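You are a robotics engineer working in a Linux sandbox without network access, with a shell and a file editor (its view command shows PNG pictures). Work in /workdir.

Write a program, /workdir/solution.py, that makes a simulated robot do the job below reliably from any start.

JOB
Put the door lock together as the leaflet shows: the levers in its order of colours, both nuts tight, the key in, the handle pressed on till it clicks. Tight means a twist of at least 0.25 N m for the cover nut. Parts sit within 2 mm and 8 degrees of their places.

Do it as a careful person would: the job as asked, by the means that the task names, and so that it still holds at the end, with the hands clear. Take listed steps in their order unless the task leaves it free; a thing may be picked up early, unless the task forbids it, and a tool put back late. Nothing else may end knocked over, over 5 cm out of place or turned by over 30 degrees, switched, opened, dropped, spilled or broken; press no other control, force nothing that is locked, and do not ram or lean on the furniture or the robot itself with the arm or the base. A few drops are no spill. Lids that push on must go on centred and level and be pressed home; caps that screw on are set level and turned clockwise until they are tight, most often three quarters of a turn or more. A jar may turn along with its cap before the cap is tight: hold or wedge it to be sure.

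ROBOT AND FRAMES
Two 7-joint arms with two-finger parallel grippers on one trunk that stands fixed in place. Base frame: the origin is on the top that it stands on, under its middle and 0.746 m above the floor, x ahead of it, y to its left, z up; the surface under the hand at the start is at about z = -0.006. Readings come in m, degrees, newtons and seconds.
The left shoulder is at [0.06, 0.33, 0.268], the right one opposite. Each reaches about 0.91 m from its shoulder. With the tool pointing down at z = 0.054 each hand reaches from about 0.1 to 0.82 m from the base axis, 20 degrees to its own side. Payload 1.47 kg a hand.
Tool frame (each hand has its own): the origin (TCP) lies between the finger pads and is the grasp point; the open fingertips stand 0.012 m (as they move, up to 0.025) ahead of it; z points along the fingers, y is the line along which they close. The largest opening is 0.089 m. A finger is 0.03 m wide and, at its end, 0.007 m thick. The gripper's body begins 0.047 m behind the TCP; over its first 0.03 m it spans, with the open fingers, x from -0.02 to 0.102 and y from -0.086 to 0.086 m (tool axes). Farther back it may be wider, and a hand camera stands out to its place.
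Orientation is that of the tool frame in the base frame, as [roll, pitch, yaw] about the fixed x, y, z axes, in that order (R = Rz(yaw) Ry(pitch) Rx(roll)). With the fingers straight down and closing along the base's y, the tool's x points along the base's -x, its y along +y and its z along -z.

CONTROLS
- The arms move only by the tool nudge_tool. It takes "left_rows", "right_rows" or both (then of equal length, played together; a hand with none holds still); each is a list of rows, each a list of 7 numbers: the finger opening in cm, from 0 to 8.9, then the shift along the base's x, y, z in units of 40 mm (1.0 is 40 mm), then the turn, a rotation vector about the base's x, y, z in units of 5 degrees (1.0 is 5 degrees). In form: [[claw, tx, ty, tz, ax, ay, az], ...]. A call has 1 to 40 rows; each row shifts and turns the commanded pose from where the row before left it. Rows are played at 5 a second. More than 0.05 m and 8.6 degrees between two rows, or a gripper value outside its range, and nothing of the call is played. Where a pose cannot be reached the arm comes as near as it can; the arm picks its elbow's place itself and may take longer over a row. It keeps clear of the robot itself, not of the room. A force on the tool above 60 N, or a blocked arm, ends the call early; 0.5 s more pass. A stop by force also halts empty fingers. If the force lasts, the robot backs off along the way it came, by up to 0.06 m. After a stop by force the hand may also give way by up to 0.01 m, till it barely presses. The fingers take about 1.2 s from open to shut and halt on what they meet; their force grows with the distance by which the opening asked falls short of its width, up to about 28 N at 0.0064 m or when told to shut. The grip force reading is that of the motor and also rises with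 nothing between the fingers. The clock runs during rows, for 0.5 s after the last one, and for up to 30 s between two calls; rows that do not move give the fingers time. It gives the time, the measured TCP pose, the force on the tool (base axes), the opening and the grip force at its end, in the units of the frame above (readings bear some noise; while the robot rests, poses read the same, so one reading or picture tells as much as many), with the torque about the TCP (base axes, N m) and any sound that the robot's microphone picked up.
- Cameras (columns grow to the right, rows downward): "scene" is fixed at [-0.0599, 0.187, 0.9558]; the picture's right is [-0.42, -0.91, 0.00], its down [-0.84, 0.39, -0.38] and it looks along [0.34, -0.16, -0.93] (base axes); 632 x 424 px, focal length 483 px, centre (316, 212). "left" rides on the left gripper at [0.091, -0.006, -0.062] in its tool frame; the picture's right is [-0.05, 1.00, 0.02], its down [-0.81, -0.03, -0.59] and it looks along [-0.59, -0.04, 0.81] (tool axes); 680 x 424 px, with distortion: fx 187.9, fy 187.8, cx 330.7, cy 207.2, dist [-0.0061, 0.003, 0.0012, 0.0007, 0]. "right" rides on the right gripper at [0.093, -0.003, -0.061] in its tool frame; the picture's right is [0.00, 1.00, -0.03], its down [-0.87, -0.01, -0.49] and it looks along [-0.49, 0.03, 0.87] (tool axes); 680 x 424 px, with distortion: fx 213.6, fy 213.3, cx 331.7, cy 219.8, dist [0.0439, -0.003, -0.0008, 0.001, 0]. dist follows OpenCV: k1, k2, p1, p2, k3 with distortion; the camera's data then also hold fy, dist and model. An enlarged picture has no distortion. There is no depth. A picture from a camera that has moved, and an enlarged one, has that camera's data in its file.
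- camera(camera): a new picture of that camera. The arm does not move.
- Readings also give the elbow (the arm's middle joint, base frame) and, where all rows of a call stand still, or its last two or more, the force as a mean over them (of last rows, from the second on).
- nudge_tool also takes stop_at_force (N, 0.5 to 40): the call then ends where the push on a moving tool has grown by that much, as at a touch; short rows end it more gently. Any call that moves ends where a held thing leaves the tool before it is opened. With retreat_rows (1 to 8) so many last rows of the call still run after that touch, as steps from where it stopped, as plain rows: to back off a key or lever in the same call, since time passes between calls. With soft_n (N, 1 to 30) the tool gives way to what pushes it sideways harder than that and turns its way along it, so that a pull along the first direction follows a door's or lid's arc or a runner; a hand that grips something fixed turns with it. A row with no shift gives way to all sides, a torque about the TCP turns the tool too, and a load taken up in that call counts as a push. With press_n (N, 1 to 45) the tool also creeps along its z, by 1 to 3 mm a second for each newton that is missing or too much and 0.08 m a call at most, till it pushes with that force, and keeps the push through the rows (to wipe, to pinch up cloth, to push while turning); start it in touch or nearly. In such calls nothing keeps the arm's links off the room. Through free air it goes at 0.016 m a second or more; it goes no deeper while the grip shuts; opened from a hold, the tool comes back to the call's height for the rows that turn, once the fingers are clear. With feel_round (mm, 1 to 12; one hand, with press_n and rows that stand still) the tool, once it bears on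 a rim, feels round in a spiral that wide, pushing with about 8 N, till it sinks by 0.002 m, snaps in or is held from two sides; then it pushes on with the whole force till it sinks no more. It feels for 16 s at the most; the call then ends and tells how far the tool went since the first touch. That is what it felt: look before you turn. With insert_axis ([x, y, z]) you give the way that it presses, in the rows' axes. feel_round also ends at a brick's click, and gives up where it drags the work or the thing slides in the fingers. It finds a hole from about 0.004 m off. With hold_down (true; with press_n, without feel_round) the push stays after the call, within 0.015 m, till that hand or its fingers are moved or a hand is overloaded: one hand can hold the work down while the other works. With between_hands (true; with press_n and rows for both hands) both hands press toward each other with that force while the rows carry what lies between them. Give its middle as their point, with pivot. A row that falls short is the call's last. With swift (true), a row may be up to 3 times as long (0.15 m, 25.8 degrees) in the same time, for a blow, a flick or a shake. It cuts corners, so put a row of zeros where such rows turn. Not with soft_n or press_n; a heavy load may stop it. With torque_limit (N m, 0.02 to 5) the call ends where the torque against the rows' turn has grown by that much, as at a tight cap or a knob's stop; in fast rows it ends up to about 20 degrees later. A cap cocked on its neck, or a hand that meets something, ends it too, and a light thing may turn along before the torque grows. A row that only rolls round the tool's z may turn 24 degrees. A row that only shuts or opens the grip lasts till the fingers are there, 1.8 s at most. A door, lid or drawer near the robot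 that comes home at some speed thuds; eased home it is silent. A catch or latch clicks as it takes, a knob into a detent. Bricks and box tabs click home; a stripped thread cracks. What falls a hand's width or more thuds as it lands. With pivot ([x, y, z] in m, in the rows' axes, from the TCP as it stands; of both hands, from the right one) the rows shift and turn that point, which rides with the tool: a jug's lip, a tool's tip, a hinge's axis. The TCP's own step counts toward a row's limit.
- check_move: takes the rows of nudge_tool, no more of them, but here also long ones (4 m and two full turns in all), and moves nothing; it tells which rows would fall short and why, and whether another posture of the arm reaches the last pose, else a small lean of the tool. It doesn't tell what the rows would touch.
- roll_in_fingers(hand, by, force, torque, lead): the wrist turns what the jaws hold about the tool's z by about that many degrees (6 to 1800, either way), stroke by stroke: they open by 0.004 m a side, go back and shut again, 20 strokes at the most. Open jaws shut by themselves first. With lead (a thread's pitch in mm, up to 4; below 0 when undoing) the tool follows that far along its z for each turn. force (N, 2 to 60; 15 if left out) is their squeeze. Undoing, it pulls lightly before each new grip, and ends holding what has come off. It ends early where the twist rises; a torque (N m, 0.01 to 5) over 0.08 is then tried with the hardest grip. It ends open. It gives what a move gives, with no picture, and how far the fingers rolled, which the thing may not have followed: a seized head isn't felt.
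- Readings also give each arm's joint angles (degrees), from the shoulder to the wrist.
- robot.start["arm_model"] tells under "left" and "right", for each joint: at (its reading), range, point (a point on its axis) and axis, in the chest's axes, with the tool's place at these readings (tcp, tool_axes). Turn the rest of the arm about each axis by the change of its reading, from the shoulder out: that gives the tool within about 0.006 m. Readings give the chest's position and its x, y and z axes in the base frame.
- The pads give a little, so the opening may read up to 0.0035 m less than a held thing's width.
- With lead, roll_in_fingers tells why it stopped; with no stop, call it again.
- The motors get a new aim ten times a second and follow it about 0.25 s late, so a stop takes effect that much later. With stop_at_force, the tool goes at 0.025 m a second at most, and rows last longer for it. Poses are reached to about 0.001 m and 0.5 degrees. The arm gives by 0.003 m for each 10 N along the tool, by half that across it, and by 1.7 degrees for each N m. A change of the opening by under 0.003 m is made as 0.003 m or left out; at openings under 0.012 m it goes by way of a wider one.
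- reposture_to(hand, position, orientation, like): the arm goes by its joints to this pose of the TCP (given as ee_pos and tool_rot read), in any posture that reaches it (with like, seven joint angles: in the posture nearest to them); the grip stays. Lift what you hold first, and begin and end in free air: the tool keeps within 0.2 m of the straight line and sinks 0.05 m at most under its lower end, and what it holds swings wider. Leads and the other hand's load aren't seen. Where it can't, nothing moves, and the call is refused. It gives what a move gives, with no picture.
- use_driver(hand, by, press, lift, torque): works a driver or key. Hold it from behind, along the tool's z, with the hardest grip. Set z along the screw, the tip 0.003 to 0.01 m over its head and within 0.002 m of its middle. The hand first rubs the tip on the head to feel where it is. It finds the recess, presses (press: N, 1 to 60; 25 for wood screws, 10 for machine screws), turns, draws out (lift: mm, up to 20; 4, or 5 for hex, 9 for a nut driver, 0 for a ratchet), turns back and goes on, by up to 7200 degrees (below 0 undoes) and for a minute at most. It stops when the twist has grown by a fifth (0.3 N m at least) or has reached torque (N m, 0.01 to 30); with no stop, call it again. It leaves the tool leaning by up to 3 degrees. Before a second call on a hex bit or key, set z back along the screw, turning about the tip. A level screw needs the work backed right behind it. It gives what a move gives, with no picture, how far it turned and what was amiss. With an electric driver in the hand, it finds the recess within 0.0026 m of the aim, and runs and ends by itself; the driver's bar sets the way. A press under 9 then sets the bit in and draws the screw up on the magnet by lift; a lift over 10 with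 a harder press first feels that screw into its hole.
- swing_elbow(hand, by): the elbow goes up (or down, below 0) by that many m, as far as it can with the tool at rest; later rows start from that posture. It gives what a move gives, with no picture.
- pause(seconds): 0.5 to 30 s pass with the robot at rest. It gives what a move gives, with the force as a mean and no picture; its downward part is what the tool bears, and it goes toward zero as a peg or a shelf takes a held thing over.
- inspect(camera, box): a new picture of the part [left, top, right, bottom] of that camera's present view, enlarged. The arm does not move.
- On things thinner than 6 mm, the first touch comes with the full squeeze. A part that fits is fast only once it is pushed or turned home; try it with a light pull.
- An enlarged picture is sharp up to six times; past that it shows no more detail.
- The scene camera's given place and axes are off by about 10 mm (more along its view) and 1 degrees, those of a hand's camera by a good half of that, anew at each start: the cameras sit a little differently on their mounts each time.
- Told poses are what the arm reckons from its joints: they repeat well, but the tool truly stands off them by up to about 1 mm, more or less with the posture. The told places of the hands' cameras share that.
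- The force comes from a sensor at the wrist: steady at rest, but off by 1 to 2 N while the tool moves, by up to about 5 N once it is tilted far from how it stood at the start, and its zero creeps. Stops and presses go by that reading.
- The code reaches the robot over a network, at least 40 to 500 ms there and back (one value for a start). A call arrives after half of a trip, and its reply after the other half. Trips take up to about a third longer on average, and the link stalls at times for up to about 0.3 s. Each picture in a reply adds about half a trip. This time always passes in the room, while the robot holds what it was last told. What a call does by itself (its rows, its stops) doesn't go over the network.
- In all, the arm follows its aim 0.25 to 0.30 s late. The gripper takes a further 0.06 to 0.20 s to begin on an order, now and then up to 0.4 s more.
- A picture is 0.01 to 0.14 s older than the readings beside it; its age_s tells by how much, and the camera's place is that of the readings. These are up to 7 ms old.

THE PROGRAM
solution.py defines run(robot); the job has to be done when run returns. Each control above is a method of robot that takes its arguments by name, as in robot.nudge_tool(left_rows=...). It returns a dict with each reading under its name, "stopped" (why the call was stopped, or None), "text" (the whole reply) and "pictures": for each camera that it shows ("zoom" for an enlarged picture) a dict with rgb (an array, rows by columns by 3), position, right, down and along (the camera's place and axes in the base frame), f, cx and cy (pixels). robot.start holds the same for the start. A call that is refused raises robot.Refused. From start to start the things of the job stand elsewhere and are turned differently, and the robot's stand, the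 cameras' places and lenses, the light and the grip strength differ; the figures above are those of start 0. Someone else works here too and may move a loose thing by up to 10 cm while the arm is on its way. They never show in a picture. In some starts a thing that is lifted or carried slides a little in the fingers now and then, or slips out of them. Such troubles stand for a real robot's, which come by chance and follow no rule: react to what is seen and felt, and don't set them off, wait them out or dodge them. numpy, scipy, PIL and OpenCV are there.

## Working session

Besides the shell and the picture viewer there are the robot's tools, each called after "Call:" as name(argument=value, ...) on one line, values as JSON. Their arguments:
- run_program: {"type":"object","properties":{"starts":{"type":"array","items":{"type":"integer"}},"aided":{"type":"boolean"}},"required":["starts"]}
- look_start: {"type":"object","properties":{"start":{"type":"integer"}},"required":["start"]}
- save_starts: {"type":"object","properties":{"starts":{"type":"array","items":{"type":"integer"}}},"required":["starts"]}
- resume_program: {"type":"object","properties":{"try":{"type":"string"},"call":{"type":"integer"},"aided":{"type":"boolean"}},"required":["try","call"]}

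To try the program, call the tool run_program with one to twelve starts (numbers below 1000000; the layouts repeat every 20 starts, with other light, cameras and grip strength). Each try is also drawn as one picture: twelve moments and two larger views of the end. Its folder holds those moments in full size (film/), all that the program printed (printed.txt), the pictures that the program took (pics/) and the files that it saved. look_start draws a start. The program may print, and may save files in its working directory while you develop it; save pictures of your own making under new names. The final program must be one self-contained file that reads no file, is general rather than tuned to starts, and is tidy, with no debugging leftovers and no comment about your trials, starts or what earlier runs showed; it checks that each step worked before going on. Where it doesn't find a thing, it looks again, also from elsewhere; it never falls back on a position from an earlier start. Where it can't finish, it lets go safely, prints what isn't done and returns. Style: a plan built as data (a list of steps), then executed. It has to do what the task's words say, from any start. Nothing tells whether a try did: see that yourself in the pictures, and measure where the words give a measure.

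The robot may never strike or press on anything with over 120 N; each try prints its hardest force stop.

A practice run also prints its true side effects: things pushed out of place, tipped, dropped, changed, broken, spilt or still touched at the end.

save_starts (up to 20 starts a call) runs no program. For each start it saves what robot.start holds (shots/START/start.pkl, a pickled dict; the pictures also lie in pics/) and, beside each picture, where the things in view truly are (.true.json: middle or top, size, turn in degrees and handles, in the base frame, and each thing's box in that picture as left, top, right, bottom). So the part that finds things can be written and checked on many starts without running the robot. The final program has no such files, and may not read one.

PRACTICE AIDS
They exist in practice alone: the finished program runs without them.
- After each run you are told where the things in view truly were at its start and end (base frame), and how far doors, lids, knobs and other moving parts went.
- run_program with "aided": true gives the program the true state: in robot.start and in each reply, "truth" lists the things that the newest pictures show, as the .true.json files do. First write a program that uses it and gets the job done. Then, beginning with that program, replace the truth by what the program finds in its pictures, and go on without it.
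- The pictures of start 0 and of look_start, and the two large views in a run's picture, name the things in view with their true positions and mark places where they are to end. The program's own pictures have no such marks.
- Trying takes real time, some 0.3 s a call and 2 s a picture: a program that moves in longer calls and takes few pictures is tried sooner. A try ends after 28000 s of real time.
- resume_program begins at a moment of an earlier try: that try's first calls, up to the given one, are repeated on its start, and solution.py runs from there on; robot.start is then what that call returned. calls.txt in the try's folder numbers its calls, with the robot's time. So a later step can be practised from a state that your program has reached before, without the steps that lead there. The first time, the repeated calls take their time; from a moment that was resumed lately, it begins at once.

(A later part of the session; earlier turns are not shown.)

```bash
cd /workdir && cat src/65*.py src/70*.py
```

```text
# ---------------------------------------------------------------- finding things on the bench

SURVEY_X, SURVEY_HEIGHT = 330.0, 400.0
FOUND = 0.36


def overhead(x, y, z, yaws=range(0, 360, 30)):
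    """Camera poses that look straight down; at yaw 0 the hand is on the camera's left."""
    return [pose(x, y, z, yaw + 180) @ DOWN for yaw in yaws]


def around(point, reach):
    return np.array([(*corner, 0) for corner in rectangle(-reach, reach, -reach, reach)]) + point


class Bench:
    """The two arms, and what is known of the things on the table."""

    def __init__(self, robot):
        self.room, self.size, self.parts = Room(), 1.0, list_parts(1.0)
        readings = dict(robot.start)
        left, right = self.arms = [Arm(robot, hand, readings, self.room) for hand in HANDS]
        left.other, right.other = right, left
        centres, radii, _ = arm_spheres(right.hand, right.joints)
        self.room.right = min(self.room.right, (centres[:, 1] - radii).min())
        self.views, self.mistakes = [], []

    @property
    def case(self):
        return self.parts["case"]

    def visit(self, cameras):
        """Brings the hand that gets there most easily to one of the camera poses."""
        options = [(*self.room.best_posture(arm.hand, camera @ inv(arm.mount)), arm)
                   for camera in cameras for arm in self.arms if arm.part is None]
        options = [(cost + norm(q - arm.joints) / 300, q, arm) for cost, q, arm in options if cost < np.inf]
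        for _, q, arm in sorted(options, key=lambda option: option[0])[:4]:
            with contextlib.suppress(Setback):
                arm.travel(q)
                arm.grip(WIDE_OPEN)
                arm.calibrate()
                return arm
        raise Setback("no camera gets to where it should look")

    def sweep(self, x, y, yaws):
        """Pictures of a strip across the table, if a camera gets over it."""
        with contextlib.suppress(Setback):
            arm = self.visit(overhead(x, y, SURVEY_HEIGHT, yaws))
            for across, along in itertools.product(((-340, 20), (-20, 340)), ((-300, -50), (-70, 180))):
                tile = [(*corner, SURVEY_HEIGHT) for corner in rectangle(*across, *along)]
                self.views.append(arm.look(apply(arm.tool @ arm.mount, tile), 1.0))

    def gauge(self):
        """Finds the case; seen from several heights, it tells the parts' size and the table's height."""
        shape = draw_case()
        chart = Chart(self.views, (10, -800), (640, 540), 2.5)
        rough = chart.candidates(shape, self.room.table, height_slack=6, stretch=0.03)[0]
        x, y, self.room.table = rough.pose[:3, 3]
        self.room.right = min(self.room.right, y - 100)
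        lows = [pose(x, y, self.room.table + 85, yaw) @ pose(-15) @ DOWN for yaw in range(0, 360, 30)]
        cost, q, arm, low = min(((*self.room.best_posture(arm.hand, pose(z=120) @ low, low), arm, low)
                                 for arm in self.arms for low in lows), key=lambda option: option[0])
        if rough.score < 0.45 or cost == np.inf:
            raise Setback("the case is not to be found")
        arm.travel(q)
        arm.calibrate()
        eyes, fits = [], [rough]
        for height in (120, 80, 40, 0):
            arm.move(pose(z=height) @ low)
            view = arm.look(apply(rough.pose, shape.sample(200)))
            fits.append(fit(shape.scaled(rough.size), fits[-1].pose, [view], (4, 4, 4, 0.5, 0.5, 2), 6))
            eyes.append(view.camera[:3, 3])
            if fits[-1].score < 0.45:
                raise Setback("the case is not where it was seen")
        arm.rise()
        rays = np.array([found.pose[:3, 3] for found in fits[1:]]) - eyes
        spread = rays - rays.mean(0)
        stretch = -np.sum(spread * eyes) / np.sum(spread ** 2)
        x, y, self.room.table = eyes[-1] + stretch * rays[-1]
        self.size = stretch * rough.size
        self.parts = list_parts(self.size)
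        self.note(self.case, pose(x, y, self.room.table, yaw_of(fits[-1].pose)))

    def note(self, part, place):
        part.place, part.lost = place, False

    def free_of_others(self, part, points):
        """Which points lie neither on another thing nor where this part was sought in vain."""
        sheet, *corners = self.room.blocks["leaflet"]
        free = (self.room.distance(points) > -60) & (box_distance(apply(inv(sheet), points), *corners) > 6)
        for other in self.parts.values():
            if other is not part and not other.lost and other.fitted is None and not (part.berth and other.name == "stand"):
                edges = other.shape.edges[:, :2]
                free &= box_distance(apply(inv(other.place), points)[..., :2], edges.min(0), edges.max(0)) > 2
        for name, spot in self.mistakes:
            free &= (norm(points[..., :2] - spot[:2]) > 6) | (name != part.name)
        return free

    def find(self, part, chart):
        """Searches a chart for a part, and notes where it is."""
        yaws, allowed = (0, part.period), lambda points: self.free_of_others(part, points)
        if part.berth:
            stand = self.parts["stand"].place
            middle = apply(stand, (*np.multiply(part.berth[:2], self.size), part.rest))
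            yaws, allowed = yaw_of(stand) + np.array([-45, 45]), lambda points: norm(points - middle) < part.berth[2]
        for found in chart.candidates(part.shape, self.room.table + part.rest, yaws, 8, allowed):
            label = apply(found.pose, LEVER_LABEL)
            view = max(chart.views, key=lambda view: view.merit(label).sum())
            if found.score > FOUND and part.colour in (None, colour_of(view.colours(label))):
                self.note(part, found.pose)
                return found

    def close_chart(self, point, reach, cell):
        """A chart of the table round a point, from fresh pictures."""
        arm = self.visit(overhead(*point[:2], self.room.table + 300))
        views = [arm.look(around(corner, 0.6 * reach), 1.0) for corner in around(point, reach / 2)]
        return Chart(views, point - reach, point + reach, cell)

    def find_parts(self):
        y = self.case.place[1, 3]
        chart = Chart(self.views, (10, y - 520), (640, y + 520))
        for part in self.parts.values():
            if part.lost and not part.berth:
                self.find(part, chart)
        if not self.parts["stand"].lost:
            chart = self.close_chart(apply(self.parts["stand"].place, (0, 10, 40)), 110, 0.7)
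            for part in self.parts.values():
                if part.lost and part.berth:
                    self.find(part, chart)

    def seek(self, part):
        if not self.find(part, self.close_chart(apply(part.place, part.middle), 200, 1.0)):
            raise Setback(f"the {part.name} is not to be found")
        self.fence()

    def read_leaflet(self, shift=0.0):
        """Finds the leaflet, and reads the order of the levers' colours from its panels."""
        y = self.case.place[1, 3] + shift
        arm = self.visit([pose(320, y, 380, -90) @ rotation(0, 48) @ DOWN @ pose(yaw=roll)
                          for roll in (0, 30, 150, 180, 210, 330)])
        views = [arm.look(apply(arm.tool @ arm.mount, around((x, 0, 400), 200)), 1.0) for x in (-160, 160)]
        chart = Chart(self.views + views, (400, y - 400), (760, y + 400), 2.5)
        fits = []
        for size in np.arange(0.8, 1.2, 0.02):
            sheet = draw_leaflet().scaled(size)
            for guess in chart.search(Shape(sheet.edges[sheet.edges[:, 2] < 175 * size]), self.room.table, (-120, -60), 2):
                found = fit(sheet, guess, views, (4, 4, 1, 0.3, 0.3, 2), 8, 0.01)
                fits.append(replace(found, size=size * found.size))
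        best = max(fits, key=lambda found: found.score * min(found.seen, 500))
        if best.score < 0.62:
            raise Setback("the leaflet is not to be found")
        sheet = best.pose @ LEAFLET_SLOPE
        self.room.blocks["leaflet"] = sheet, best.size * np.array([-222, 0, -300]), best.size * np.array([222, 322, 0])
        self.room.back = apply(sheet, (0, 322 * best.size, 0))[0] + 20
        order = []
        for label in LEAFLET_LABELS:
            patch = apply(sheet, best.size * np.vstack([around((*label, 0), reach) for reach in (0.5, 1, 1.5, 2, 2.5)]))
            order.append(colour_of(np.vstack([view.colours(patch) for view in views + [arm.look(patch)]])))
        if set(order) != set(LEVER_HUES):
            raise Setback("the leaflet's colours cannot be read")
        return order

    def fence(self):
        """Keeps the arms away from whatever stands to the left of this job's things."""
        left = max(apply(part.place, part.middle)[1] for part in self.parts.values() if not part.lost)
        sheet, low, high = UNSEEN_LEAFLET
        self.room.blocks["other leaflet"] = sheet, low, (-left - 70, *high[1:])
        self.room.blocks["other job"] = pose(), (130, left + 70, -50), (700, 1200, self.room.table + CLUTTER)

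    def survey(self):
        for y, yaw in ((250, 180), (20, 0), (-190, 0)):
            self.sweep(SURVEY_X, y, [yaw])
        self.gauge()
        if self.case.place[1, 3] < -100:
            self.sweep(SURVEY_X, self.room.right + 60, [0])
        order = self.read_leaflet()
        self.find_parts()
        self.fence()
        self.room.right = min(self.room.right, *(apply(part.place, part.shape.edges[:, :3])[:, 1].min() - 130
                                                 for part in self.parts.values() if not part.lost))
        return order
# ---------------------------------------------------------------- handling the parts

LEANS = {0: 0, -20: 10, 15: 12, -45: 14}


def assembly(bench, but=None):
    """The case with what is in it so far, in the case's frame."""
    return sum((part.shape.moved(part.fitted).weighted(0.5) for part in bench.parts.values()
                if part.fitted is not None and part is not but), bench.case.shape)


def surroundings(bench, but=None):
    """All things other than one."""
    shapes = [part.shape.moved(part.place) for part in bench.parts.values()
              if part not in (but, bench.case) and not part.lost and part.fitted is None]
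    return sum(shapes, assembly(bench, but).moved(bench.case.place))


def leeway(tool, gap, points):
    """How near the hand comes to the points."""
    points = apply(inv(tool), points)
    points[:, 1] = np.abs(points[:, 1])
    near = points[box_distance(points, (-20, 0, -100), (102, gap / 2 + 42, 25)) < 20]
    return min(box_distance(near, *corners).min(initial=20) for corners in hand_boxes(gap))


def approach(bench, arm, part, place, grip):
    """The cheapest way for an arm to hold a part at a place: cost, the part's pose, and the posture over it."""
    things = surroundings(bench, part)
    points, options = things.surface(), []
    for T in part.alike(place):
        low = T @ grip.tool
        cost, q = bench.room.best_posture(arm.hand, pose(z=bench.room.table + HOVER + 5 - T[2, 3]) @ low, low)
        if cost < np.inf:
            cost += 3 * np.exp(-leeway(low, grip.width + 5, points) / 2)
            cost += 10 * things.hides(apply(T, part.shape.sample(20)), (low @ arm.mount)[:3, 3], 20).mean()
        options.append((cost, T, q))
    return min(options, key=lambda option: option[0])


def choose(bench, part):
    """The arm and the grip that suit both where the part lies and where it goes; the tool leans only if it must."""
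    best = np.inf,
    for (lean, penalty), arm, upright in itertools.product(LEANS.items(), bench.arms, part.grips):
        grip = replace(upright, lean=lean)
        if penalty < best[0]:
            cost, place, q = approach(bench, arm, part, part.place, grip)
            if penalty + cost < best[0]:
                cost += penalty + approach(bench, arm, part, pose(z=part.drop) @ bench.case.place @ part.seat, grip)[0]
                best = min(best, (cost, arm, grip, place, q), key=lambda option: option[0])
    if best[0] == np.inf:
        raise Setback(f"no hand can bring the {part.name} to its seat")
    return best[1:]


def match(name, shape, guess, view, slack, reach):
    found = fit(shape, guess, [view], slack, reach)
    if found.score < 0.55:
        rough = fit(shape, guess, [view], 3 * np.array(slack), 3 * reach)
        found = max(found, fit(shape, rough.pose, [view], slack, reach), key=lambda f: f.score)
    if found.score < FOUND:
        raise Setback(f"the {name} is not where it should be")
    return found.pose


def measure(arm, name, shape, guess, slack, reach):
    return match(name, shape, guess, arm.look(apply(guess, shape.sample(200)), 1.2), slack, reach)


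def measure_loose(bench, arm, part, reach):
    """Looks where a part lies on the table; if it is not there, it counts as lost."""
    part.lost = True
    slack = reach / 2, reach / 2, 0.7, part.wobble, part.wobble, reach / 2 if part.period else 0.01
    bench.note(part, measure(arm, part.name, part.shape, part.place, slack, reach))


def measure_held(arm):
    """Looks how the part sits in the fingers. A spring's coils may show anywhere along it, so they don't tell that."""
    part, frame = arm.part, arm.hold.frame
    if not arm.holding:
        raise Setback(f"the {part.name} is not in the fingers")
    view = arm.look(apply(arm.tool @ arm.held, part.shape.sample(200)), 1.2)
    guess, slack = view.tool @ arm.held @ frame, (1.5, 3 if part.coiled else 0.3, 0.5, 0.5, 1.5, 0.7)
    offset = inv(guess) @ match(part.name, part.shape.moved(inv(frame)), guess, view, slack, 3)
    offset[1, 3] *= not part.coiled
    arm.held = arm.held @ frame @ offset @ inv(frame)


def screens(bench, arm, but=None):
    """What may hide things in the case from an arm's camera, in the case's frame."""
    shape = assembly(bench, but)
    if arm.part:
        shape += arm.part.shape.moved(inv(bench.case.place) @ arm.tool @ arm.held)
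    return shape.weighted(0)


def measure_case(bench, arm):
    case, shape = bench.case, Shape(assembly(bench).edges, screens(bench, arm).solids)
    case.lost = True
    bench.note(case, measure(arm, case.name, shape, case.place, (2, 2, 1, 0.1, 0.1, 2), 4))


def measure_fitted(bench, arm, part, guess, slack=(1.5, 1.5, 0.3)):
    """Looks how a part sits in the case."""
    frame = pose(*part.middle)
    shape = (part.shape + screens(bench, arm, part).moved(inv(guess))).moved(inv(frame))
    slack = *slack, part.wobble, part.wobble, 3 if part.period else 0.01
    found = measure(arm, part.name, shape, bench.case.place @ guess @ frame, slack, 4)
    part.fitted = inv(bench.case.place) @ found @ inv(frame)


def pick(bench, part):
    if part.lost:
        bench.seek(part)
    arm, grip, part.place, q = choose(bench, part)
    arm.travel(q)
    arm.calibrate()
    points = surroundings(bench, part).surface()
    arm.grip(max(grip.width + np.arange(5, 14, 2),
                 key=lambda gap: gap / 5 + min(leeway(part.place @ grip.tool, gap, points), 3)))
    top = part.shape.edges[:, 2].max() - grip.frame[2, 3]
    for height, reach in ((15, 5), (3, 2)):
        measure_loose(bench, arm, part, reach)
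        arm.move(pose(z=top + height) @ part.place @ grip.tool)
    if part.flat:
        arm.lower(top + 6, 3, 0.6)
    elif arm.lower(top + 3, 5, 3):
        raise Setback(f"the fingers met something beside the {part.name}")
    arm.grip(grip.width - 3 if part.coiled else 0)
    arm.part, arm.hold, arm.held = part, grip, pose(z=(arm.tool - part.place @ grip.tool)[2, 3]) @ inv(grip.tool)
    if not arm.holding:
        raise Setback(f"the fingers missed the {part.name}")
    arm.rise()
    measure_held(arm)
    print("held", (grip.tool @ arm.held)[:3, 3], turn_of(grip.tool @ arm.held))
    return arm


def entrance(bench, arm, part, seat):
    """The pose in which a part starts on its way in, by the case and by the part that it goes onto."""
    measure_case(bench, arm)
    T = pose(z=part.entry - seat[2, 3]) @ seat
    if part.mate:
        mate = bench.parts[part.mate]
        measure_fitted(bench, arm, mate, mate.fitted)
        T = mate.fitted @ inv(mate.nearest_seat(mate.fitted)) @ T
    return bench.case.place @ pose(*T[:2, 3], part.entry, yaw_of(T))


def offer(bench, arm, part):
    """Brings the held part just over its entry; gives its seat in the case's frame."""
    raised = pose(z=part.drop) @ bench.case.place
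    _, place, q = approach(bench, arm, part, raised @ part.seat, arm.hold)
    seat = inv(raised) @ place
    arm.travel(q)
    for height in (15, 3):
        measure_held(arm)
        arm.move(pose(z=height) @ entrance(bench, arm, part, seat) @ inv(arm.held))
    return seat


def lead_in(bench, arm, part, seat):
    def height():
        T = inv(bench.case.place @ seat) @ arm.tool @ arm.held
        print("depth", T[:3, 3], turn_of(T))
        return T[2, 3] - part.drop

    arm.clicked = arm.other.clicked = False
    if arm.lower(height() + 2) and height() > 3.5:
        measure_held(arm)
        arm.press(5, feel_round=3)
        measure_held(arm)
        if height() > 2.5:
            raise Setback(f"the {part.name} does not go in")


def let_go(bench, arm, part, seat):
    arm.grip(arm.hold.width + 5)
    arm.part = None
    arm.rise()
    part.fitted = seat
    measure_case(bench, arm)
    measure_fitted(bench, arm, part, seat)
    print("FITTED", part.name, (inv(seat) @ part.fitted)[:3, 3], turn_of(inv(seat) @ part.fitted))


def set_in(bench, part):
    if bench.case.lost:
        bench.seek(bench.case)
    arm = next((arm for arm in bench.arms if arm.part is part), None) or pick(bench, part)
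    seat = offer(bench, arm, part)
    lead_in(bench, arm, part, seat)
    let_go(bench, arm, part, seat)


def press_home(bench, handle):
    """Presses the handle down with shut fingertips, over the spindle, till it clicks. The nearer arm is the stiffer."""
    place, options = bench.case.place @ handle.fitted, []
    for arm, push in itertools.product(bench.arms, grips((0, 0, HANDLE_TOP * bench.size), 0, 0, 180)):
        cost, _, q = approach(bench, arm, handle, place, push)
        options.append((cost + (norm(place[:3, 3] - SHOULDER[arm.hand]) / 250) ** 2, q, arm, push))
    _, q, arm, push = min(options, key=lambda option: option[0])
    arm.travel(q)
    arm.calibrate()
    arm.grip(40)
    measure_case(bench, arm)
    measure_fitted(bench, arm, handle, handle.fitted, (0.5, 0.5, 2))
    arm.grip(0)
    arm.move(bench.case.place @ pose(*handle.fitted[:2, 3], handle.seat[2, 3] + 12, yaw_of(handle.fitted)) @ push.tool)
    if not arm.lower(20):
        raise Setback("the handle is not under the fingers")
    for force in (15, 30, 45):
        arm.press(force, 15)
        if arm.clicked or arm.other.clicked:
            break
    arm.rise()
    if not (arm.clicked or arm.other.clicked):
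        raise Setback("the handle does not click")
```

```bash
cd /workdir && cat src/75*.py src/80*.py; cat dev/full.py dev/hooks.py dev/sum.sh dev/lg.sh dev/ld.py; ls dev
```

```text
# ---------------------------------------------------------------- tightening a nut with both hands

TIGHT = 0.25
STROKE = 90


@dataclass
class Stance:
    """An arm at work: its tool's pose, the posture from which it comes in, and the room that it takes."""
    arm: Arm
    tool: np.ndarray
    outside: np.ndarray
    strain: float
    spheres: tuple


def stances(bench, arm, tools, roll=0):
    """The stances for those of the tool poses that the arm can get to and roll in, easiest first."""
    found = []
    for tool in tools:
        strain, outside = bench.room.best_posture(arm.hand, pose(z=50) @ tool @ pose(z=-25), tool)
        if strain < np.inf:
            sweep = nearest_posture(arm.hand, tool, outside) + np.outer(np.arange(0, roll + 1, 30) - roll / 2, np.eye(7)[6])
            centres, radii, links = arm_spheres(arm.hand, sweep)
            spheres = centres[:, links < 8].reshape(-1, 3), np.tile(radii[links < 8], len(sweep))
            found.append(Stance(arm, tool, outside, strain + bench.room.strain(arm.hand, sweep).mean(), spheres))
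    return sorted(found, key=lambda stance: stance.strain)


def pressing_tools(bench, nut):
    """Poses in which shut fingers, leaning away from the nut, hover over a corner of the cover."""
    points = surroundings(bench).surface()
    points = points[points[:, 2] > bench.room.table + LID + 3]
    body = list(itertools.product((-20, 102), (-45, 45), (-47, -100)))
    for corner in np.array(rectangle(-58, 58, -36, 36)):
        away = corner - nut.seat[:2, 3]
        for swing, lean, roll in itertools.product((-60, -30, 0, 30, 60), (20, 35, 50), range(0, 360, 30)):
            tool = (bench.case.place @ pose(*corner, LID + 16, np.degrees(np.arctan2(away[1], away[0])) + swing)
                    @ rotation(1, lean) @ DOWN @ pose(z=-fingertip(0), yaw=roll))
            if norm(away) > 60 and apply(tool, body)[:, 2].min() > bench.room.table + 42:
                if leeway(pose(z=-12) @ tool, 0, points) > 10:
                    yield tool


def choose_stances(bench, nut):
    """The stances of the arm that turns the nut and of the one that keeps the lock from turning."""
    home = bench.case.place @ pose(z=-THREAD) @ nut.seat
    turning, pressing = [T @ nut.grips[0].tool for T in nut.alike(home)], list(pressing_tools(bench, nut))
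    options = []
    for arm in bench.arms:
        for turner, holder in itertools.product(stances(bench, arm, turning, STROKE), stances(bench, arm.other, pressing)):
            gap = sphere_gap(*turner.spheres, *holder.spheres)
            if gap > 12:
                options.append((turner.strain + holder.strain + 30 * np.exp(-gap / 20), turner, holder))
    for _, turner, holder in sorted(options, key=lambda option: option[0])[:30]:
        hand = holder.arm.hand
        if route(bench.room, hand, HOME[hand], holder.outside, BARE_HAND, turner.spheres):
            return turner, holder
    raise Setback(f"there is no room for both hands at the {nut.name}")


def hold_down(stance):
    """Presses on the cover with shut fingers; the push lasts until that hand moves again."""
    arm = stance.arm
    arm.grip(0)
    arm.go(stance.outside)
    arm.move(pose(z=15) @ stance.tool, stance.tool, step=12)
    if not arm.lower(22, 4, 1.5):
        raise Setback("the cover is not under the fingers")
    arm.press(25, 8, hold_down=True)


def stroke(arm, nut, torque, turn=15.0):
    """Turns the nut by one stroke at most, and goes back open; tells whether the twist rose to the torque."""
    start = arm.aim
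    arm.grip(0)
    if arm.gap < nut.grips[0].width - 4:
        raise Setback(f"the {nut.name} is not between the fingers")
    reply = arm.move(start @ pose(yaw=STROKE), turn=turn, torque_limit=torque)
    arm.grip(nut.grips[0].width + 10)
    arm.move(start, turn=8 if reply["stopped"] else 15)
    return "torque" in (reply["stopped"] or "")


def nut_height(bench, arm, nut, guess):
    """Looks how far the nut still stands over the cover."""
    measure_case(bench, arm)
    measure_fitted(bench, arm, nut, pose(*nut.seat[:2, 3], LID * bench.size + guess), (0.2, 0.2, 2))
    return nut.fitted[2, 3] - LID * bench.size


def tighten(bench, nut):
    """One hand holds the lock down while the other runs the nut home and turns on until its pads slip."""
    if bench.case.lost:
        bench.seek(bench.case)
    turner, holder = choose_stances(bench, nut)
    arm, grip, planned = turner.arm, nut.grips[0], bench.case.place
    arm.travel(turner.outside)
    arm.calibrate()
    arm.grip(grip.width + 10)
    height = nut.fitted[2, 3] - LID * bench.size
    for over in (26, 0):
        height = nut_height(bench, arm, nut, height)
        arm.move(pose(z=over) @ bench.case.place @ inv(planned) @ turner.tool, step=12)
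    hold_down(holder)
    arm.move(arm.aim @ pose(yaw=-STROKE / 2), turn=15)
    for _ in range(10):
        snug = any(stroke(arm, nut, TIGHT) for _ in range(360 // STROKE))
        height = nut_height(bench, arm, nut, max(height - PITCH, 0))
        if snug and height < 1.2:
            break
    for _ in range(4):
        stroke(arm, nut, 2 * TIGHT, 8)
    tight = stroke(arm, nut, TIGHT, 3)
    for stance in (holder, turner):
        stance.arm.lift_off()
        stance.arm.move(link_poses(stance.arm.hand, stance.outside)[-1])
    measure_case(bench, arm)
    if not tight or height >= 1.2:
        raise Setback(f"the {nut.name} does not come tight")
# ---------------------------------------------------------------- the plan

ATTEMPTS = 5


def make_plan(levers):
    """The leaflet's steps, each an action and the part that it is done to."""
    inside = ["latch bolt", "follower", "spring", "dead bolt", *levers, "spacer", "cover"]
    return [
        *((set_in, name) for name in inside),
        (set_in, "first nut"),
        (tighten, "first nut"),
        (set_in, "second nut"),
        (tighten, "second nut"),
        (set_in, "key"),
        (set_in, "spindle"),
        (set_in, "rose"),
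        (set_in, "handle"),
        (press_home, "handle"),
    ]


def back_off(bench):
    """Brings the hands clear after a setback; a part that has left the fingers counts as lost below them."""
    for arm in bench.arms:
        if arm.part and not arm.holding:
            arm.part.place, arm.part.lost, arm.part = arm.tool @ arm.held, True, None
        with contextlib.suppress(Setback):
            arm.rise()


def persist(action, bench, *arguments):
    """Does an action, trying afresh after each setback."""
    for _ in range(ATTEMPTS - 1):
        try:
            return action(bench, *arguments)
        except Setback as setback:
            print(f"Trying again: {setback}.")
            back_off(bench)
    return action(bench, *arguments)


def execute(bench, plan):
    while plan:
        action, name = plan[0]
        persist(action, bench, bench.parts[name])
        plan.pop(0)


def run(robot):
    bench, plan = Bench(robot), make_plan(["levers"])
    try:
        levers = [f"{colour} lever" for colour in persist(Bench.survey, bench)]
        for layer, name in enumerate(levers):
            bench.parts[name].seat[2, 3] += layer * LEVER_THICKNESS * bench.size
        plan = make_plan(levers)
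        execute(bench, plan)
    except Setback as setback:
        back_off(bench)
        print(f"Stopped: {setback}. Not done:", ", ".join(f"{action.__name__} {name}" for action, name in plan))
import sys; sys.path.insert(0,'/workdir/dev')
import hooks
import lock as K
hooks.STATE['echo']=False
def run(robot):
    try: K.run(robot)
    finally: hooks.save(truth=robot.start.get('truth'))
"""dev only: logs calls, stores views and checkpoints"""
import pickle,time,os,glob,sys,traceback,numpy as np,cv2
import lock as K
np.set_printoptions(precision=2,suppress=True,linewidth=200)
import builtins
LOG=open('log.txt','a',buffering=1)
def print(*a): builtins.print(*a,file=LOG)
def both(*a): print('PRINT',*a); STATE['echo'] and builtins.print(*a)
K.print=both
VIEWS=[];FITS=[];STATE={'tag':'','verbose':True,'echo':False};CK={}
def pack(v,**k):
    return dict(jpg=cv2.imencode('.jpg',v.rgb[...,::-1],[cv2.IMWRITE_JPEG_QUALITY,96,cv2.IMWRITE_JPEG_SAMPLING_FACTOR,cv2.IMWRITE_JPEG_SAMPLING_FACTOR_444])[1],camera=v.camera,focal=v.focal,centre=v.centre,tool=v.tool,**k)
_look=K.Arm.look
def look(self,*a,**k):
    v=_look(self,*a,**k); v.n=len(VIEWS)
    VIEWS.append(pack(v,hand=self.hand,gap=self.gap,tag=STATE['tag'],call=N[0],q={h:np.array(self.readings[h+'_joint angles'])*K.JOINT_SIGN[h] for h in K.HANDS},truth=self.readings.get('truth')))
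    return v
K.Arm.look=look
_call=K.Arm.call
N=[2]
def call(self,control,**a):
    N[0]+=1
    try: r=_call(self,control,**a)
    except K.Setback as e: print('   #%d REFUSED'%N[0],e); raise
    if control in('inspect','camera'): return r
    ex=[l for l in r['text'].split('\n') if l.strip() and not l.startswith(('left_','right_','chest','time_s')) and 'allow' not in l]
    o={k:v for k,v in a.items() if not k.endswith('rows') and k not in('hand','position','orientation','like')}
    if STATE['verbose'] or r['stopped']:
        print('   #%d t%.0f %s %s'%(N[0],self.readings['time_s'],self.hand[0],control[:5]),self.tool[:3,3].round(1),'g%.1f'%self.gap,'F',self.reading('ft_force'),*( [self.joints.round(),'cl%.0f'%self.room.clearance(self.hand,self.joints)] if control=='reposture_to' else []),o or '',' '.join(ex).replace(': the force on the tool changed by as much as was asked; the commanded pose now lies on the row\'s line, as far along as the tool got',' TOUCH')[:500])
    return r
K.Arm.call=call
_move=K.Arm.move
MISS=[]
def move(self,*t,**k):
    r=_move(self,*t,**k)
    if not r['stopped']: MISS.append((N[0],*(self.tool-t[-1])[:3,3],*K.turn_of(self.tool@K.inv(t[-1]))))
    return r
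K.Arm.move=move
_follow=K.Arm.follow
def follow(self,st):
    _follow(self,st); MISS.append((-N[0],*(self.tool-self.aim)[:3,3],*K.turn_of(self.tool@K.inv(self.aim))))
K.Arm.follow=follow
_fit=K.fit
def fit(shape,guess,views,*a,**k):
    f=_fit(shape,guess,views,*a,**k); fr=sys._getframe(1); who=fr.f_code.co_name
    if who not in('candidates','calibrate','read_leaflet','<genexpr>','<listcomp>','find_leaflet'):
        D=K.inv(guess)@f.pose; name=fr.f_locals.get('name',who)
        print('      fit%d v%s %s: %.2f seen %.0f'%(len(FITS),getattr(views[-1],'n','?'),name,f.score,f.seen),D[:3,3],K.turn_of(D),'' if abs(f.size-1)<1e-4 else 'size %.4f'%f.size)
        FITS.append(dict(name=name,shape=K.Shape(shape.edges.astype(np.float32),shape.solids),guess=guess,views=[getattr(v,'n',None) for v in views],fit=f,args=(a,k)))
    return f
K.fit=fit
_cand=K.Chart.candidates
def cand(self,*a,**k):
    R=_cand(self,*a,**k); p=sys._getframe(1).f_locals.get('part')
    print('   cand',p.name if p else '',' '.join('%.2f(%d,%d,%d)'%(f.score,*f.pose[:2,3],K.yaw_of(f.pose)) for f in R[:5]))
    return R
K.Chart.candidates=cand
K.Arm.__getstate__=lambda s:{k:({a:b for a,b in v.items() if a!='pictures'} if k=='readings' else dict(v,rgb=np.zeros((424,680,0))) if k=='lens' else v) for k,v in s.__dict__.items() if k!='robot'}
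K.Bench.__getstate__=lambda s:dict(s.__dict__,views=[])
def checkpoint(tag,bench,**k):
    STATE['tag']=tag; CK[tag]=pickle.dumps(dict(bench=bench,N=N[0],**k)); print('== %s call %d cpu %.0f'%(tag,N[0],time.process_time()))
def restore(robot,run,tag):
    D=pickle.loads(pickle.load(open(glob.glob('/workdir/runs/%s*/ck.pkl'%run)[0],'rb'))[tag]); b=D['bench']
    r=dict(robot.pause(seconds=.5)); N[0]=D['N']+1
    for a in b.arms: a.robot,a.readings=robot,r; a.tool=a.told_pose()
    new=K.list_parts(b.size)
    for n,p in new.items():
        for f in KEEP:
            if hasattr(b.parts[n],f): setattr(p,f,getattr(b.parts[n],f))
    for a in b.arms:
        if a.part: a.part=new[a.part.name]
    b.parts=new
    return D
KEEP=('place','fitted','lost')
def save(**k):
    pickle.dump(CK,open('ck.pkl','wb')); pickle.dump(dict(views=VIEWS,fits=FITS,miss=MISS,**k),open('views.pkl','wb'))
_persist=K.persist
PLAN=[]
_execute=K.execute
def execute(bench,plan):
    PLAN[:]=[plan]; return _execute(bench,plan)
K.execute=execute
def persist(action,bench,*a):
    if a: checkpoint(action.__name__+' '+a[0].name,bench,plan=[(f.__name__,n) for f,n in PLAN[0]],seats={n:p.seat for n,p in bench.parts.items() if 'lever' in n})
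    return _persist(action,bench,*a)
K.persist=persist
def resume(robot,run,tag,skip=0,count=99):
    D=restore(robot,run,tag);b=D['bench']
    for n,s in D.get('seats',{}).items(): b.parts[n].seat=s
    try: K.execute(b,[(getattr(K,f),n) for f,n in D['plan']][skip:skip+count]); checkpoint('end',b)
    except K.Setback as e: print('GAVE UP',e)
#!/bin/bash
# sum.sh RUN: setbacks, sounds, slips per start
for d in /workdir/runs/$1*; do echo "--- $(basename $d)"; awk '/^== /{tag=$0; sub(/ cpu.*/,"",tag)} /Trying|Stopped|heard|left the tool|feel_round|REFUSED|GAVE/{if(tag!=last){print tag; last=tag}; l=$0; if(l==prev){n++} else {print substr(l,1,'${2:-170}')}; prev=l}' $d/log.txt; done
#!/bin/bash
# short log: without plain moves
cut -c1-${2:-400} /workdir/runs/$1*/log.txt | grep -v -E "(nudge|repos).*\] +$|repos.*cl[0-9]+ +$"
from lock import *
import pickle,glob,time
from mont import mont
np.set_printoptions(precision=2,suppress=True,linewidth=170)
def unpack(d):
    v=View(np.ascontiguousarray(cv2.imdecode(d['jpg'],1)[...,::-1]),d['camera'],d['focal'],d['centre'],draw_fingers(d['gap']).weighted(0).moved(d['tool']),d['tool']);v.d=d;return v
def load(n,s=None):
    f=glob.glob('/workdir/runs/%03d_start%s/views.pkl'%(n,s or '*'))[0]; return pickle.load(open(f,'rb'))
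def draw(shape,T,v,k=1,gam=1,im=None):
    if im is None: im=cv2.resize((255*(v.rgb/255.)**gam).astype(np.uint8),None,fx=k,fy=k,interpolation=cv2.INTER_CUBIC)
    P=Probes(*probe(shape,T,v,1))
    if len(P.points):
        b=P.nearest(np.zeros(len(P.points)),1.6*(.1+.5*P.pixel))[1]
        for u,x in zip(v.project(apply(T,P.points)),b): cv2.circle(im,tuple(np.rint(((u+.5)*k-.5)*8).astype(int)),6,(0,255,0) if x>.5 else (255,0,0),-1,cv2.LINE_AA,3)
    return im
from tr import truth
def survey(s):
    f=sorted(glob.glob('/workdir/runs/00[679]_start%d/views.pkl'%s))[-1];D=pickle.load(open(f,'rb'))
    V=[unpack(d) for d in D['views']];T=truth(s%20)
    for d in D['views']:
        for t in d['truth'] or []:
            if not any(o['name']==t['name'] for o in T): T.append(t)
    TT={}
    for d in D['views'][::-1]+[D]:
        for t in d['truth'] or []:
            n=t['name']
            if n in TT and n=='cover nut' and norm(np.subtract(TT[n]['centre'],t['centre']))>.01: n+=' 2'
            TT.setdefault(n,t)
    return V,TT
def rectv(v,F,xr,yr,k=3,gam=.7):
    xs=np.arange(xr[0],xr[1],1/k);ys=np.arange(yr[1],yr[0],-1/k)
    P=np.stack([*np.meshgrid(xs,ys),np.zeros((len(ys),len(xs)))],-1)
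    return np.uint8(255*(cv2.remap(v.rgb,v.project(apply(F,P)).astype(np.float32),None,cv2.INTER_CUBIC)/255)**gam)
def tpose(t,z=None): return pose(t['centre'][0]*1000,t['centre'][1]*1000,t['foot_top_z'][0]*1000 if z is None else z,t['yaw'])
def show(D,ids,out='a.png',cols=3,scale=1,gam=.7,plain=False):
    ims=[]
    for i in ids:
        F=D['fits'][i];v=unpack(D['views'][F['views'][-1]])
        im=draw(Shape() if plain else Shape(F['shape'].edges.astype(float),F['shape'].solids).scaled(F['fit'].size),F['fit'].pose,v,1,gam)
        cv2.putText(im,'%d %s %.2f'%(i,F['name'],F['fit'].score),(4,20),0,.7,(0,255,255),2);ims.append(im)
    mont(ims,out,cols,scale)
def showv(D,ids,out='a.png',cols=3,scale=1,gam=.7):
    ims=[]
    for i in ids:
        im=np.uint8(255*(unpack(D['views'][i]).rgb/255)**gam);cv2.putText(im,'v%d'%i,(4,20),0,.7,(0,255,255),2);ims.append(im)
    mont(ims,out,cols,scale)
def ck(run,tag): return pickle.loads(pickle.load(open(glob.glob('/workdir/runs/%s*/ck.pkl'%run)[0],'rb'))[tag])
__pycache__
a.png
b.png
ba.py
full.py
hooks.py
kin0.py
ld.py
leaf.pkl
lg.sh
lib0.py
lock.py
m0.png
m1.py
m1.txt
m11.npy
m12.png
m18.png
m2.py
m3.py
m4.py
m6.png
meas.py
mfit.py
mk.sh
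mont.py
o1.txt
o2.txt
ortho0.py
r1.py
r2.py
r3.py
r4.py
r5.py
resume.tpl
sph.py
sum.sh
survey_data.py
t1.py
t2.py
t3.py
t4.py
t5.py
t6.py
t7.py
t8.py
t9.py
tn.py
tp.py
tr.py
tt20.pkl
tt21.pkl
tt22.pkl
tt23.pkl
tt24.pkl
tt25.pkl
tt26.pkl
tt27.pkl
tt28.pkl
tt29.pkl
tt30.pkl
tt31.pkl
tt32.pkl
tt33.pkl
tt34.pkl
tt35.pkl
tt36.pkl
tt37.pkl
tt38.pkl
tt39.pkl
x11.npy
```

View /workdir/start0/pics/000_scene.png

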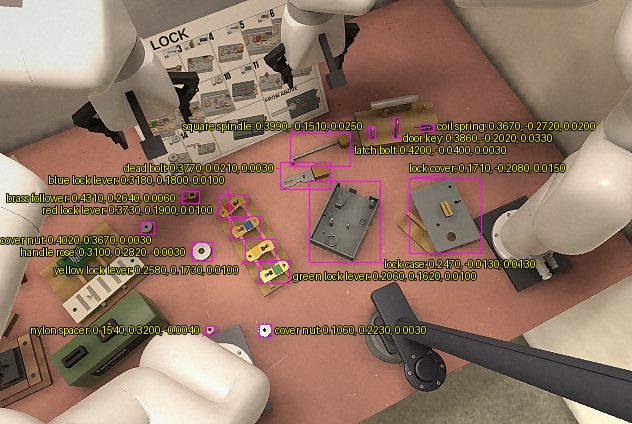

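```bash
cd /workdir && ls runs; ls runs/031_start45; dev/sum.sh 031_start45 | head -50; cat dev/tp.py; cat dev/resume.tpl dev/mk.sh
```

```text
002_start0
003_start0
004_start11
005_start11
006_start20
006_start25
007_start21
007_start22
007_start23
007_start24
007_start26
007_start27
007_start28
007_start29
007_start30
008_start30
009_start24
009_start30
009_start31
009_start32
009_start33
009_start34
009_start35
009_start36
009_start37
009_start38
009_start39
010_start20
011_start25
012_start31
013_start31
014_start31
015_start31
016_start31
017_start31
018_start31
019_start31
020_start31
021_start31
022_start31
023_start31
024_start31
025_start31
026_start31
027_start31
028_start40
028_start41
028_start42
028_start43
029_start42
030_start35
031_start44
031_start45
031_start46
031_start47
031_start55
031_start60
032_start47
calls.txt
ck.pkl
film
film.png
log.txt
pics
printed.txt
solution.py
views.pkl
--- 031_start45
== set_in follower call 76
   #92 REFUSED the robot refused reposture_to: it found no way there; nothing moved
   #93 REFUSED the robot refused reposture_to: it found no way there; nothing moved
   #94 REFUSED the robot refused reposture_to: it found no way there; nothing moved
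== set_in key call 704
   #728 t973 l nudge [285.3  35.1  72.7] g4.0 F [-0.5 -0.8  0.7] {'press_n': 5, 'insert_axis': [0, 0, -1], 'feel_round': 3} the left tool went since the first touch: [0.0
== set_in spindle call 735
PRINT Trying again: the case is not where it should be.
PRINT Trying again: the case is not to be found.
   #770 t1018 r repos [271.2  91.8 209.5] g88.8 F [ 0.4 -0.4  0.9] [ 70.  15.   2. 101. -19.  83. 132.] cl90  heard: thud, thud
PRINT Stopped: the case is not to be found. Not done: set_in spindle, set_in rose, set_in handle, press_home handle
"""offline planner test"""
from ld import *
import lock as K,sys
LEAF={20:(498,100,-88,.912),21:(521,-104,-107,.897),22:(482,-434,-92,1.026),23:(517,1,-93,.917),25:(549,27,-82,1.016),26:(510,-1,-96,1),27:(504,-325,-89,.967),28:(508,-329,-94,.977),29:(526,-93,-96,.887),30:(493,-49,-98,1),31:(579,-344,-89,1),34:(500,-153,-89,.906),35:(503,58,-86,.99),36:(457,-200,-86,.99),24:(509,10,-95,1)}
def truths(s):
    try: return pickle.load(open('tt%d.pkl'%s,'rb'))
    except Exception:
        T=survey(s)[1]
        for t in truth(s%20): T.setdefault(t['name'],t)
        pickle.dump(T,open('tt%d.pkl'%s,'wb'));return T
NAMES={'case':('lock case',0,0),'cover':('lock cover',0,0),'latch bolt':('latch bolt',-44,0),'dead bolt':('dead bolt',-19.5,0),'rose':('handle rose',0,0),'follower':('brass follower',0,8),'first nut':('cover nut',0,0),'second nut':('cover nut 2',0,0),'spacer':('nylon spacer',0,0),'handle':('door handle',-49,0),'spring':('coil spring',0,0),'key':('door key',0,0),'spindle':('square spindle',0,0),**{c+' lever':(c+' lock lever',22.8,0) for c in LEVER_HUES}}
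ORDER=['latch bolt','follower','spring','dead bolt']+[c+' lever' for c in LEVER_HUES]+['spacer','cover','first nut','second nut','key','spindle','rose','handle']
def make(s):
    T=truths(s);b=ck('010','latch bolt')['bench'];z=T['lock case']['foot_top_z'][0]*1000
    b.size=T['lock case']['size'][0]/.145;b.parts=list_parts(b.size);b.room=Room(table=z)
    for a in b.arms: a.room=b.room
    k,p=(np.array(T[n]['centre'])*1000 for n in('door key','square spindle'))
    st=pose(*k[:2],z,np.degrees(np.arctan2(*(k-p)[1::-1])))@pose(14.75,18.35);b.note(b.parts['stand'],st)
    for n,(m,x,y) in NAMES.items():
        P=b.parts[n]
        if m in T: b.note(P,tpose(T[m],z+P.rest)@pose(-x,-y))
        elif n=='handle': b.note(P,st@pose(60,30,P.rest))
    x,y,yaw,sz=LEAF.get(s,(520,b.case.place[1,3],-92,1));sh=pose(x,y,z,yaw)@LEAFLET_SLOPE
    b.room.blocks['leaflet']=sh,sz*np.array([-222,0,-300]),sz*np.array([222,322,0]);b.room.back=apply(sh,(0,322*sz,0))[0]+20
    b.fence();b.room.right=min(b.room.right,*(apply(p.place,p.shape.edges[:,:3])[:,1].min()-130 for p in b.parts.values() if not p.lost));return b
MOVES=[]
def follow(self,stations):
    for q in stations: self.readings[self.hand+'_joint angles']=q*JOINT_SIGN[self.hand];MOVES.append(q)
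if __name__=='__main__':
  Arm.follow=follow
  for s in map(int,sys.argv[1:]):
    b=make(s);o=[];t0=time.time();MOVES.clear()
    for n in ORDER:
        P=b.parts[n];nn=n[:3]+n[-1]
        if P.lost: continue
        try:
            arm,grip,place,q=choose(b,P);c1=approach(b,arm,P,place,grip)[0];c2,_,q2=approach(b,arm,P,pose(z=P.drop)@b.case.place@P.seat,grip)
            if c1>9 or c2>12 or grip.lean: o.append('%s:%s%.0f+%.0f(l%.0f)'%(nn,arm.hand[0]+('L%d '%grip.lean if grip.lean else '')+'F'*int(q[5]<0)+'f'*int(q2[5]<0),c1,c2,leeway(place@grip.tool,grip.width+5,surroundings(b,P).surface())))
            g=q;arm.travel(q);arm.part,arm.held=P,inv(grip.tool);g=q2;arm.travel(q2)
        except Setback as e: o.append('%s:NOHAND'%nn if 'no hand' in str(e) else '\n   %s:NOWAY %s solo=%s %s->%s other %s\n'%(nn,arm.hand[0],bool(route(b.room,arm.hand,arm.joints,g,arm.load)),arm.joints.astype(int),g.astype(int),arm.other.joints.astype(int)))
        for a in b.arms: a.part=None
        P.fitted=P.seat
    print(s,'%.0fs %d moves'%(time.time()-t0,len(MOVES)),*o,flush=True)
import sys; sys.path.insert(0,'/workdir/dev')
import hooks
from lock import *
def run(robot):
    try:
        D=hooks.restore(robot,'@RUN@','@TAG@'); b=D['bench']; order=D['order']
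        for k,c in enumerate(order): b.parts[c+' lever'].seat[2,3]+=k*LEVER_THICKNESS*b.size
        L=['latch bolt','follower','spring','dead bolt']+[c+' lever' for c in order]+['spacer','cover']
        for n in L[L.index('@TAG@'):]:
            hooks.checkpoint(n,b,order=order)
            set_in(b,b.parts[n])
        hooks.checkpoint('first nut',b,order=order)
    finally: hooks.save(truth=robot.start.get('truth'))
#!/bin/bash
# mk.sh run tag : writes a dev solution.py that resumes from that checkpoint
cd /workdir; ./build.sh
sed "s/@RUN@/$1/; s/@TAG@/$2/" dev/resume.tpl > solution.py
grep "== $2 " runs/$1*/log.txt; ls -d runs/$1*
```

```bash
cd /workdir && grep -n "^== " runs/031_start45/log.txt; dev/lg.sh 031_start45 200 | sed -n '/== set_in key/,/case is not to be/p' | cut -c1-190
```

```text
43:== set_in latch bolt call 52 cpu 38
72:== set_in follower call 76 cpu 39
111:== set_in spring call 110 cpu 40
143:== set_in dead bolt call 134 cpu 41
176:== set_in red lever call 162 cpu 42
205:== set_in yellow lever call 186 cpu 43
234:== set_in green lever call 210 cpu 43
263:== set_in blue lever call 234 cpu 44
292:== set_in spacer call 258 cpu 45
325:== set_in cover call 286 cpu 48
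362:== set_in first nut call 310 cpu 49
393:== tighten first nut call 334 cpu 51
581:== set_in second nut call 505 cpu 61
617:== tighten second nut call 530 cpu 63
792:== set_in key call 704 cpu 73
843:== set_in spindle call 735 cpu 74
== set_in key call 704 cpu 73
      fit190 v180 key: 0.30 seen 83 [-1.58  0.06  0.01] [ 0.1  -1.54 -0.63] 
      fit191 v180 key: 0.41 seen 83 [-8.05  2.14  0.02] [-0.44  1.8  -0.73] 
      fit192 v180 key: 0.42 seen 85 [-0.05  0.03  0.01] [ 0.1  -3.22  0.7 ] 
      fit193 v181 key: 0.63 seen 85 [ 1.02 -0.13 -0.05] [ 0.09 -1.26 -0.12] 
   #712 t957 l nudge [ 438.9 -167.5   70.4] g18.0 F [-0.4 -0.8  0.2] {'stop_at_force': 5} 
      fit194 v182 key: 0.54 seen 63 [0.16 0.04 0.01] [ 0.04 -0.06 -0.16] 
      fit195 v182 key: 0.55 seen 64 [-0.03  0.08  0.14] [ 0.19  1.08 -0.97] 
      fit196 v182 key: 0.58 seen 50 [0.04 0.   0.02] [-0.05  0.08 -0.07] 
PRINT held [0.21 1.03 0.75] [ 1.17 -0.14 -1.04]
      fit197 v183 key: 0.62 seen 51 [ 0.07 -0.    0.02] [-0.05 -0.02 -0.02] 
      fit198 v184 case: 0.51 seen 636 [ 0.35 -0.46 -0.16] [-0.02  0.02 -0.15] 
      fit199 v184 case: 0.51 seen 643 [ 0.31 -0.5  -0.18] [-0.1   0.11 -0.12] 
      fit200 v184 case: 0.52 seen 636 [-0.01 -0.06  0.06] [-0.02  0.01  0.01] 
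      fit201 v185 cover: 0.75 seen 328 [-0.45  0.61 -0.23] [-0.31 -0.08  0.72] 
      fit202 v186 key: 0.55 seen 61 [ 0.44 -0.03 -0.01] [-0.07 -0.27 -0.05] 
      fit203 v186 key: 0.53 seen 51 [0.76 0.09 0.16] [-0.25 -0.13 -0.22] 
      fit204 v186 key: 0.55 seen 64 [0.04 0.04 0.02] [-0.03  0.02 -0.02] 
      fit205 v187 case: 0.55 seen 572 [ 0.04  0.62 -0.44] [-0.   -0.   -0.07] 
      fit206 v188 cover: 0.69 seen 288 [ 0.05 -0.   -0.05] [0.04 0.03 0.08] 
PRINT depth [ 0.31  0.86 27.39] [ 0.08 -0.12  0.71]
   #726 t968 l nudge [284.   34.9  96.4] g4.0 F [-0.2 -0.7  0.7] {'stop_at_force': 4.0} stopped in row 4 (left hand) TOUCH
PRINT depth [ 0.82  1.48 26.29] [ 0.08 -0.22  0.61]
      fit207 v189 key: 0.52 seen 64 [-0.08 -0.01  0.02] [-0.09  0.07 -0.07] 
      fit208 v189 key: 0.55 seen 64 [1.03 0.05 0.04] [-0.24 -0.43 -0.23] 
      fit209 v189 key: 0.55 seen 65 [0.04 0.   0.01] [ 0.    0.01 -0.03] 
   #728 t973 l nudge [285.3  35.1  72.7] g4.0 F [-0.5 -0.8  0.7] {'press_n': 5, 'insert_axis': [0, 0, -1], 'feel_round': 3} the left tool went since the first touch: [0.0008, 0.0004, -0.0109
      fit210 v190 key: 0.39 seen 65 [-0.66  0.09  0.04] [ 0.05  0.48 -0.03] 
      fit211 v190 key: 0.41 seen 59 [-0.69  0.04  0.05] [0.61 0.73 0.68] 
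      fit212 v190 key: 0.42 seen 65 [-0.03 -0.01  0.01] [0.02 0.02 0.06] 
PRINT depth [0.92 2.06 2.15] [-0.14 -0.5   1.24]
      fit213 v191 case: 0.53 seen 594 [ 0.48 -1.93  0.13] [-0.02  0.01 -0.04] 
      fit214 v191 case: 0.54 seen 591 [ 0.5  -2.02  0.19] [-0.07  0.12  0.05] 
      fit215 v191 case: 0.54 seen 588 [-0.   -0.02  0.02] [-0.01  0.01 -0.01] 
      fit216 v192 key: 0.61 seen 57 [ 0.5  -0.25 -0.  ] [ 0.12 -0.32  1.81] 
PRINT FITTED key [ 0.7  -0.17 -0.  ] [ 0.12 -0.32  1.81]
== set_in spindle call 735 cpu 74
      fit217 v193 spindle: 0.53 seen 55 [ 1.12  2.05 -0.07] [-0.29  0.51 -1.38] 
      fit218 v193 spindle: 0.54 seen 41 [-3.89  2.81  0.24] [ 0.15 -1.36 -2.46] 
      fit219 v193 spindle: 0.57 seen 53 [ 0.01 -0.08  0.01] [-0.11  0.01 -0.41] 
      fit220 v194 spindle: 0.51 seen 67 [-0.07 -0.13  0.06] [-0.59 -0.66 -0.12] 
      fit221 v194 spindle: 0.56 seen 60 [ 0.2  -0.21 -0.04] [-0.77 -1.08 -0.64] 
      fit222 v194 spindle: 0.55 seen 46 [ 0.07  0.07 -0.  ] [ 0.16 -0.1  -0.1 ] 
   #742 t987 l nudge [ 427.3 -119.5   62.3] g20.8 F [-0.4 -0.9  0.3] {'stop_at_force': 5} 
      fit223 v195 spindle: 0.56 seen 50 [-0.09 -0.33 -0.05] [-0.11  0.21 -0.07] 
PRINT held [-0.25 -0.41  0.16] [-0.11  0.21 -0.07]
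      fit224 v196 spindle: 0.61 seen 50 [ 0.21 -0.04 -0.03] [ 0.06 -0.16 -0.  ] 
      fit225 v197 case: 0.34 seen 582 [-0.39  2.54  0.19] [ 0.02  0.   -0.1 ] 
      fit226 v197 case: 0.35 seen 583 [-0.82  2.82  0.92] [ 0.3  -0.    0.07] 
      fit227 v197 case: 0.35 seen 583 [-0.09  0.12  0.16] [ 0.04 -0.    0.03] 
PRINT Trying again: the case is not where it should be.
   cand case 0.21(314,54,-91) 0.18(201,173,32) 0.17(313,51,89) 0.16(209,176,-145) 0.16(210,175,35)
PRINT Trying again: the case is not to be found.
```

```bash
cd /workdir && for s in 44 45 46 47 60; do echo "--- $s"; grep -E "FITTED" runs/031_start$s/log.txt | cut -c14-120; done
```

```text
--- 44
latch bolt [-0.47  0.2   0.1 ] [0.04 0.12 0.28]
follower [ 0.23 -0.17  0.11] [ 0.    0.01 -0.45]
spring [-2.1  -0.39  0.01] [0.   0.02 0.12]
dead bolt [-0.02 -0.43  0.17] [-0.06 -0.1   0.1 ]
red lever [-0.15  0.22  0.11] [-0.01  0.16  0.18]
--- 45
latch bolt [-0.93  0.28 -0.09] [0.02 0.21 0.74]
follower [-0.05 -0.05  0.08] [-0.07  0.05 -0.79]
spring [ 1.43 -0.76  0.03] [0.05 0.04 2.82]
dead bolt [-0.15  0.03  0.2 ] [-0.12  0.01  0.32]
red lever [ 0.7  -0.29  0.06] [-0.   -0.23  0.17]
yellow lever [ 0.54 -0.34  0.05] [ 0.01 -0.21  0.1 ]
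green lever [0.54 0.19 0.08] [ 0.   -0.25 -0.04]
blue lever [-0.56 -0.5   0.23] [0.01 0.33 0.07]
spacer [-0.4  -0.14  0.08] [0.   0.06 0.  ]
cover [0.36 0.16 0.22] [-0.   -0.05 -0.22]
first nut [-0.86  0.44  0.09] [-0.05  0.11  0.  ]
second nut [-0.57  0.49  0.1 ] [-0.02  0.11  0.  ]
key [ 0.7  -0.17 -0.  ] [ 0.12 -0.32  1.81]
--- 46
latch bolt [0.11 0.37 0.01] [0.03 0.15 0.6 ]
follower [-0.49  0.46  0.06] [-0.03  0.17  7.73]
spring [-1.39 -3.22  0.27] [ 0.02 -0.21 -0.82]
dead bolt [0.18 0.36 0.23] [ 0.05  0.12 -0.12]
red lever [0.43 0.24 0.07] [-0.   -0.26 -0.04]
yellow lever [ 0.71 -0.35  0.04] [ 0.   -0.11 -0.19]
green lever [ 0.43 -0.54  0.03] [ 0.   -0.1   0.05]
blue lever [0.52 0.24 0.04] [ 0.   -0.21 -0.05]
--- 47
latch bolt [0.06 0.51 0.08] [-0.01  0.15  0.71]
follower [0.2  0.   0.09] [-0.01  0.04  0.05]
spring [ 0.19 -1.15 -0.04] [ 0.   -0.05  0.33]
dead bolt [-0.22 -0.09  0.19] [-0.09  0.08  0.02]
red lever [-0.69 -0.23  0.21] [0.01 0.21 0.06]
yellow lever [-0.67 -0.01  0.23] [0.   0.23 0.05]
green lever [-0.8  -0.09  0.29] [-0.    0.32  0.16]
blue lever [-0.64 -0.31  0.37] [0.   0.41 0.4 ]
spacer [-0.37 -0.27  0.05] [0.01 0.03 0.  ]
cover [-0.02 -0.17  0.25] [-0.18 -0.07  0.07]
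first nut [-0.45 -0.15  0.11] [0.01 0.15 0.  ]
second nut [-1.41  0.37  0.18] [-0.02  0.22 -0.  ]
--- 60
latch bolt [0.26 0.74 0.  ] [0.02 0.21 0.5 ]
follower [-0.42 -0.22  0.  ] [-0.17  0.04 -0.27]
spring [-1.67 -0.42  0.03] [ 0.   -0.   -1.24]
```

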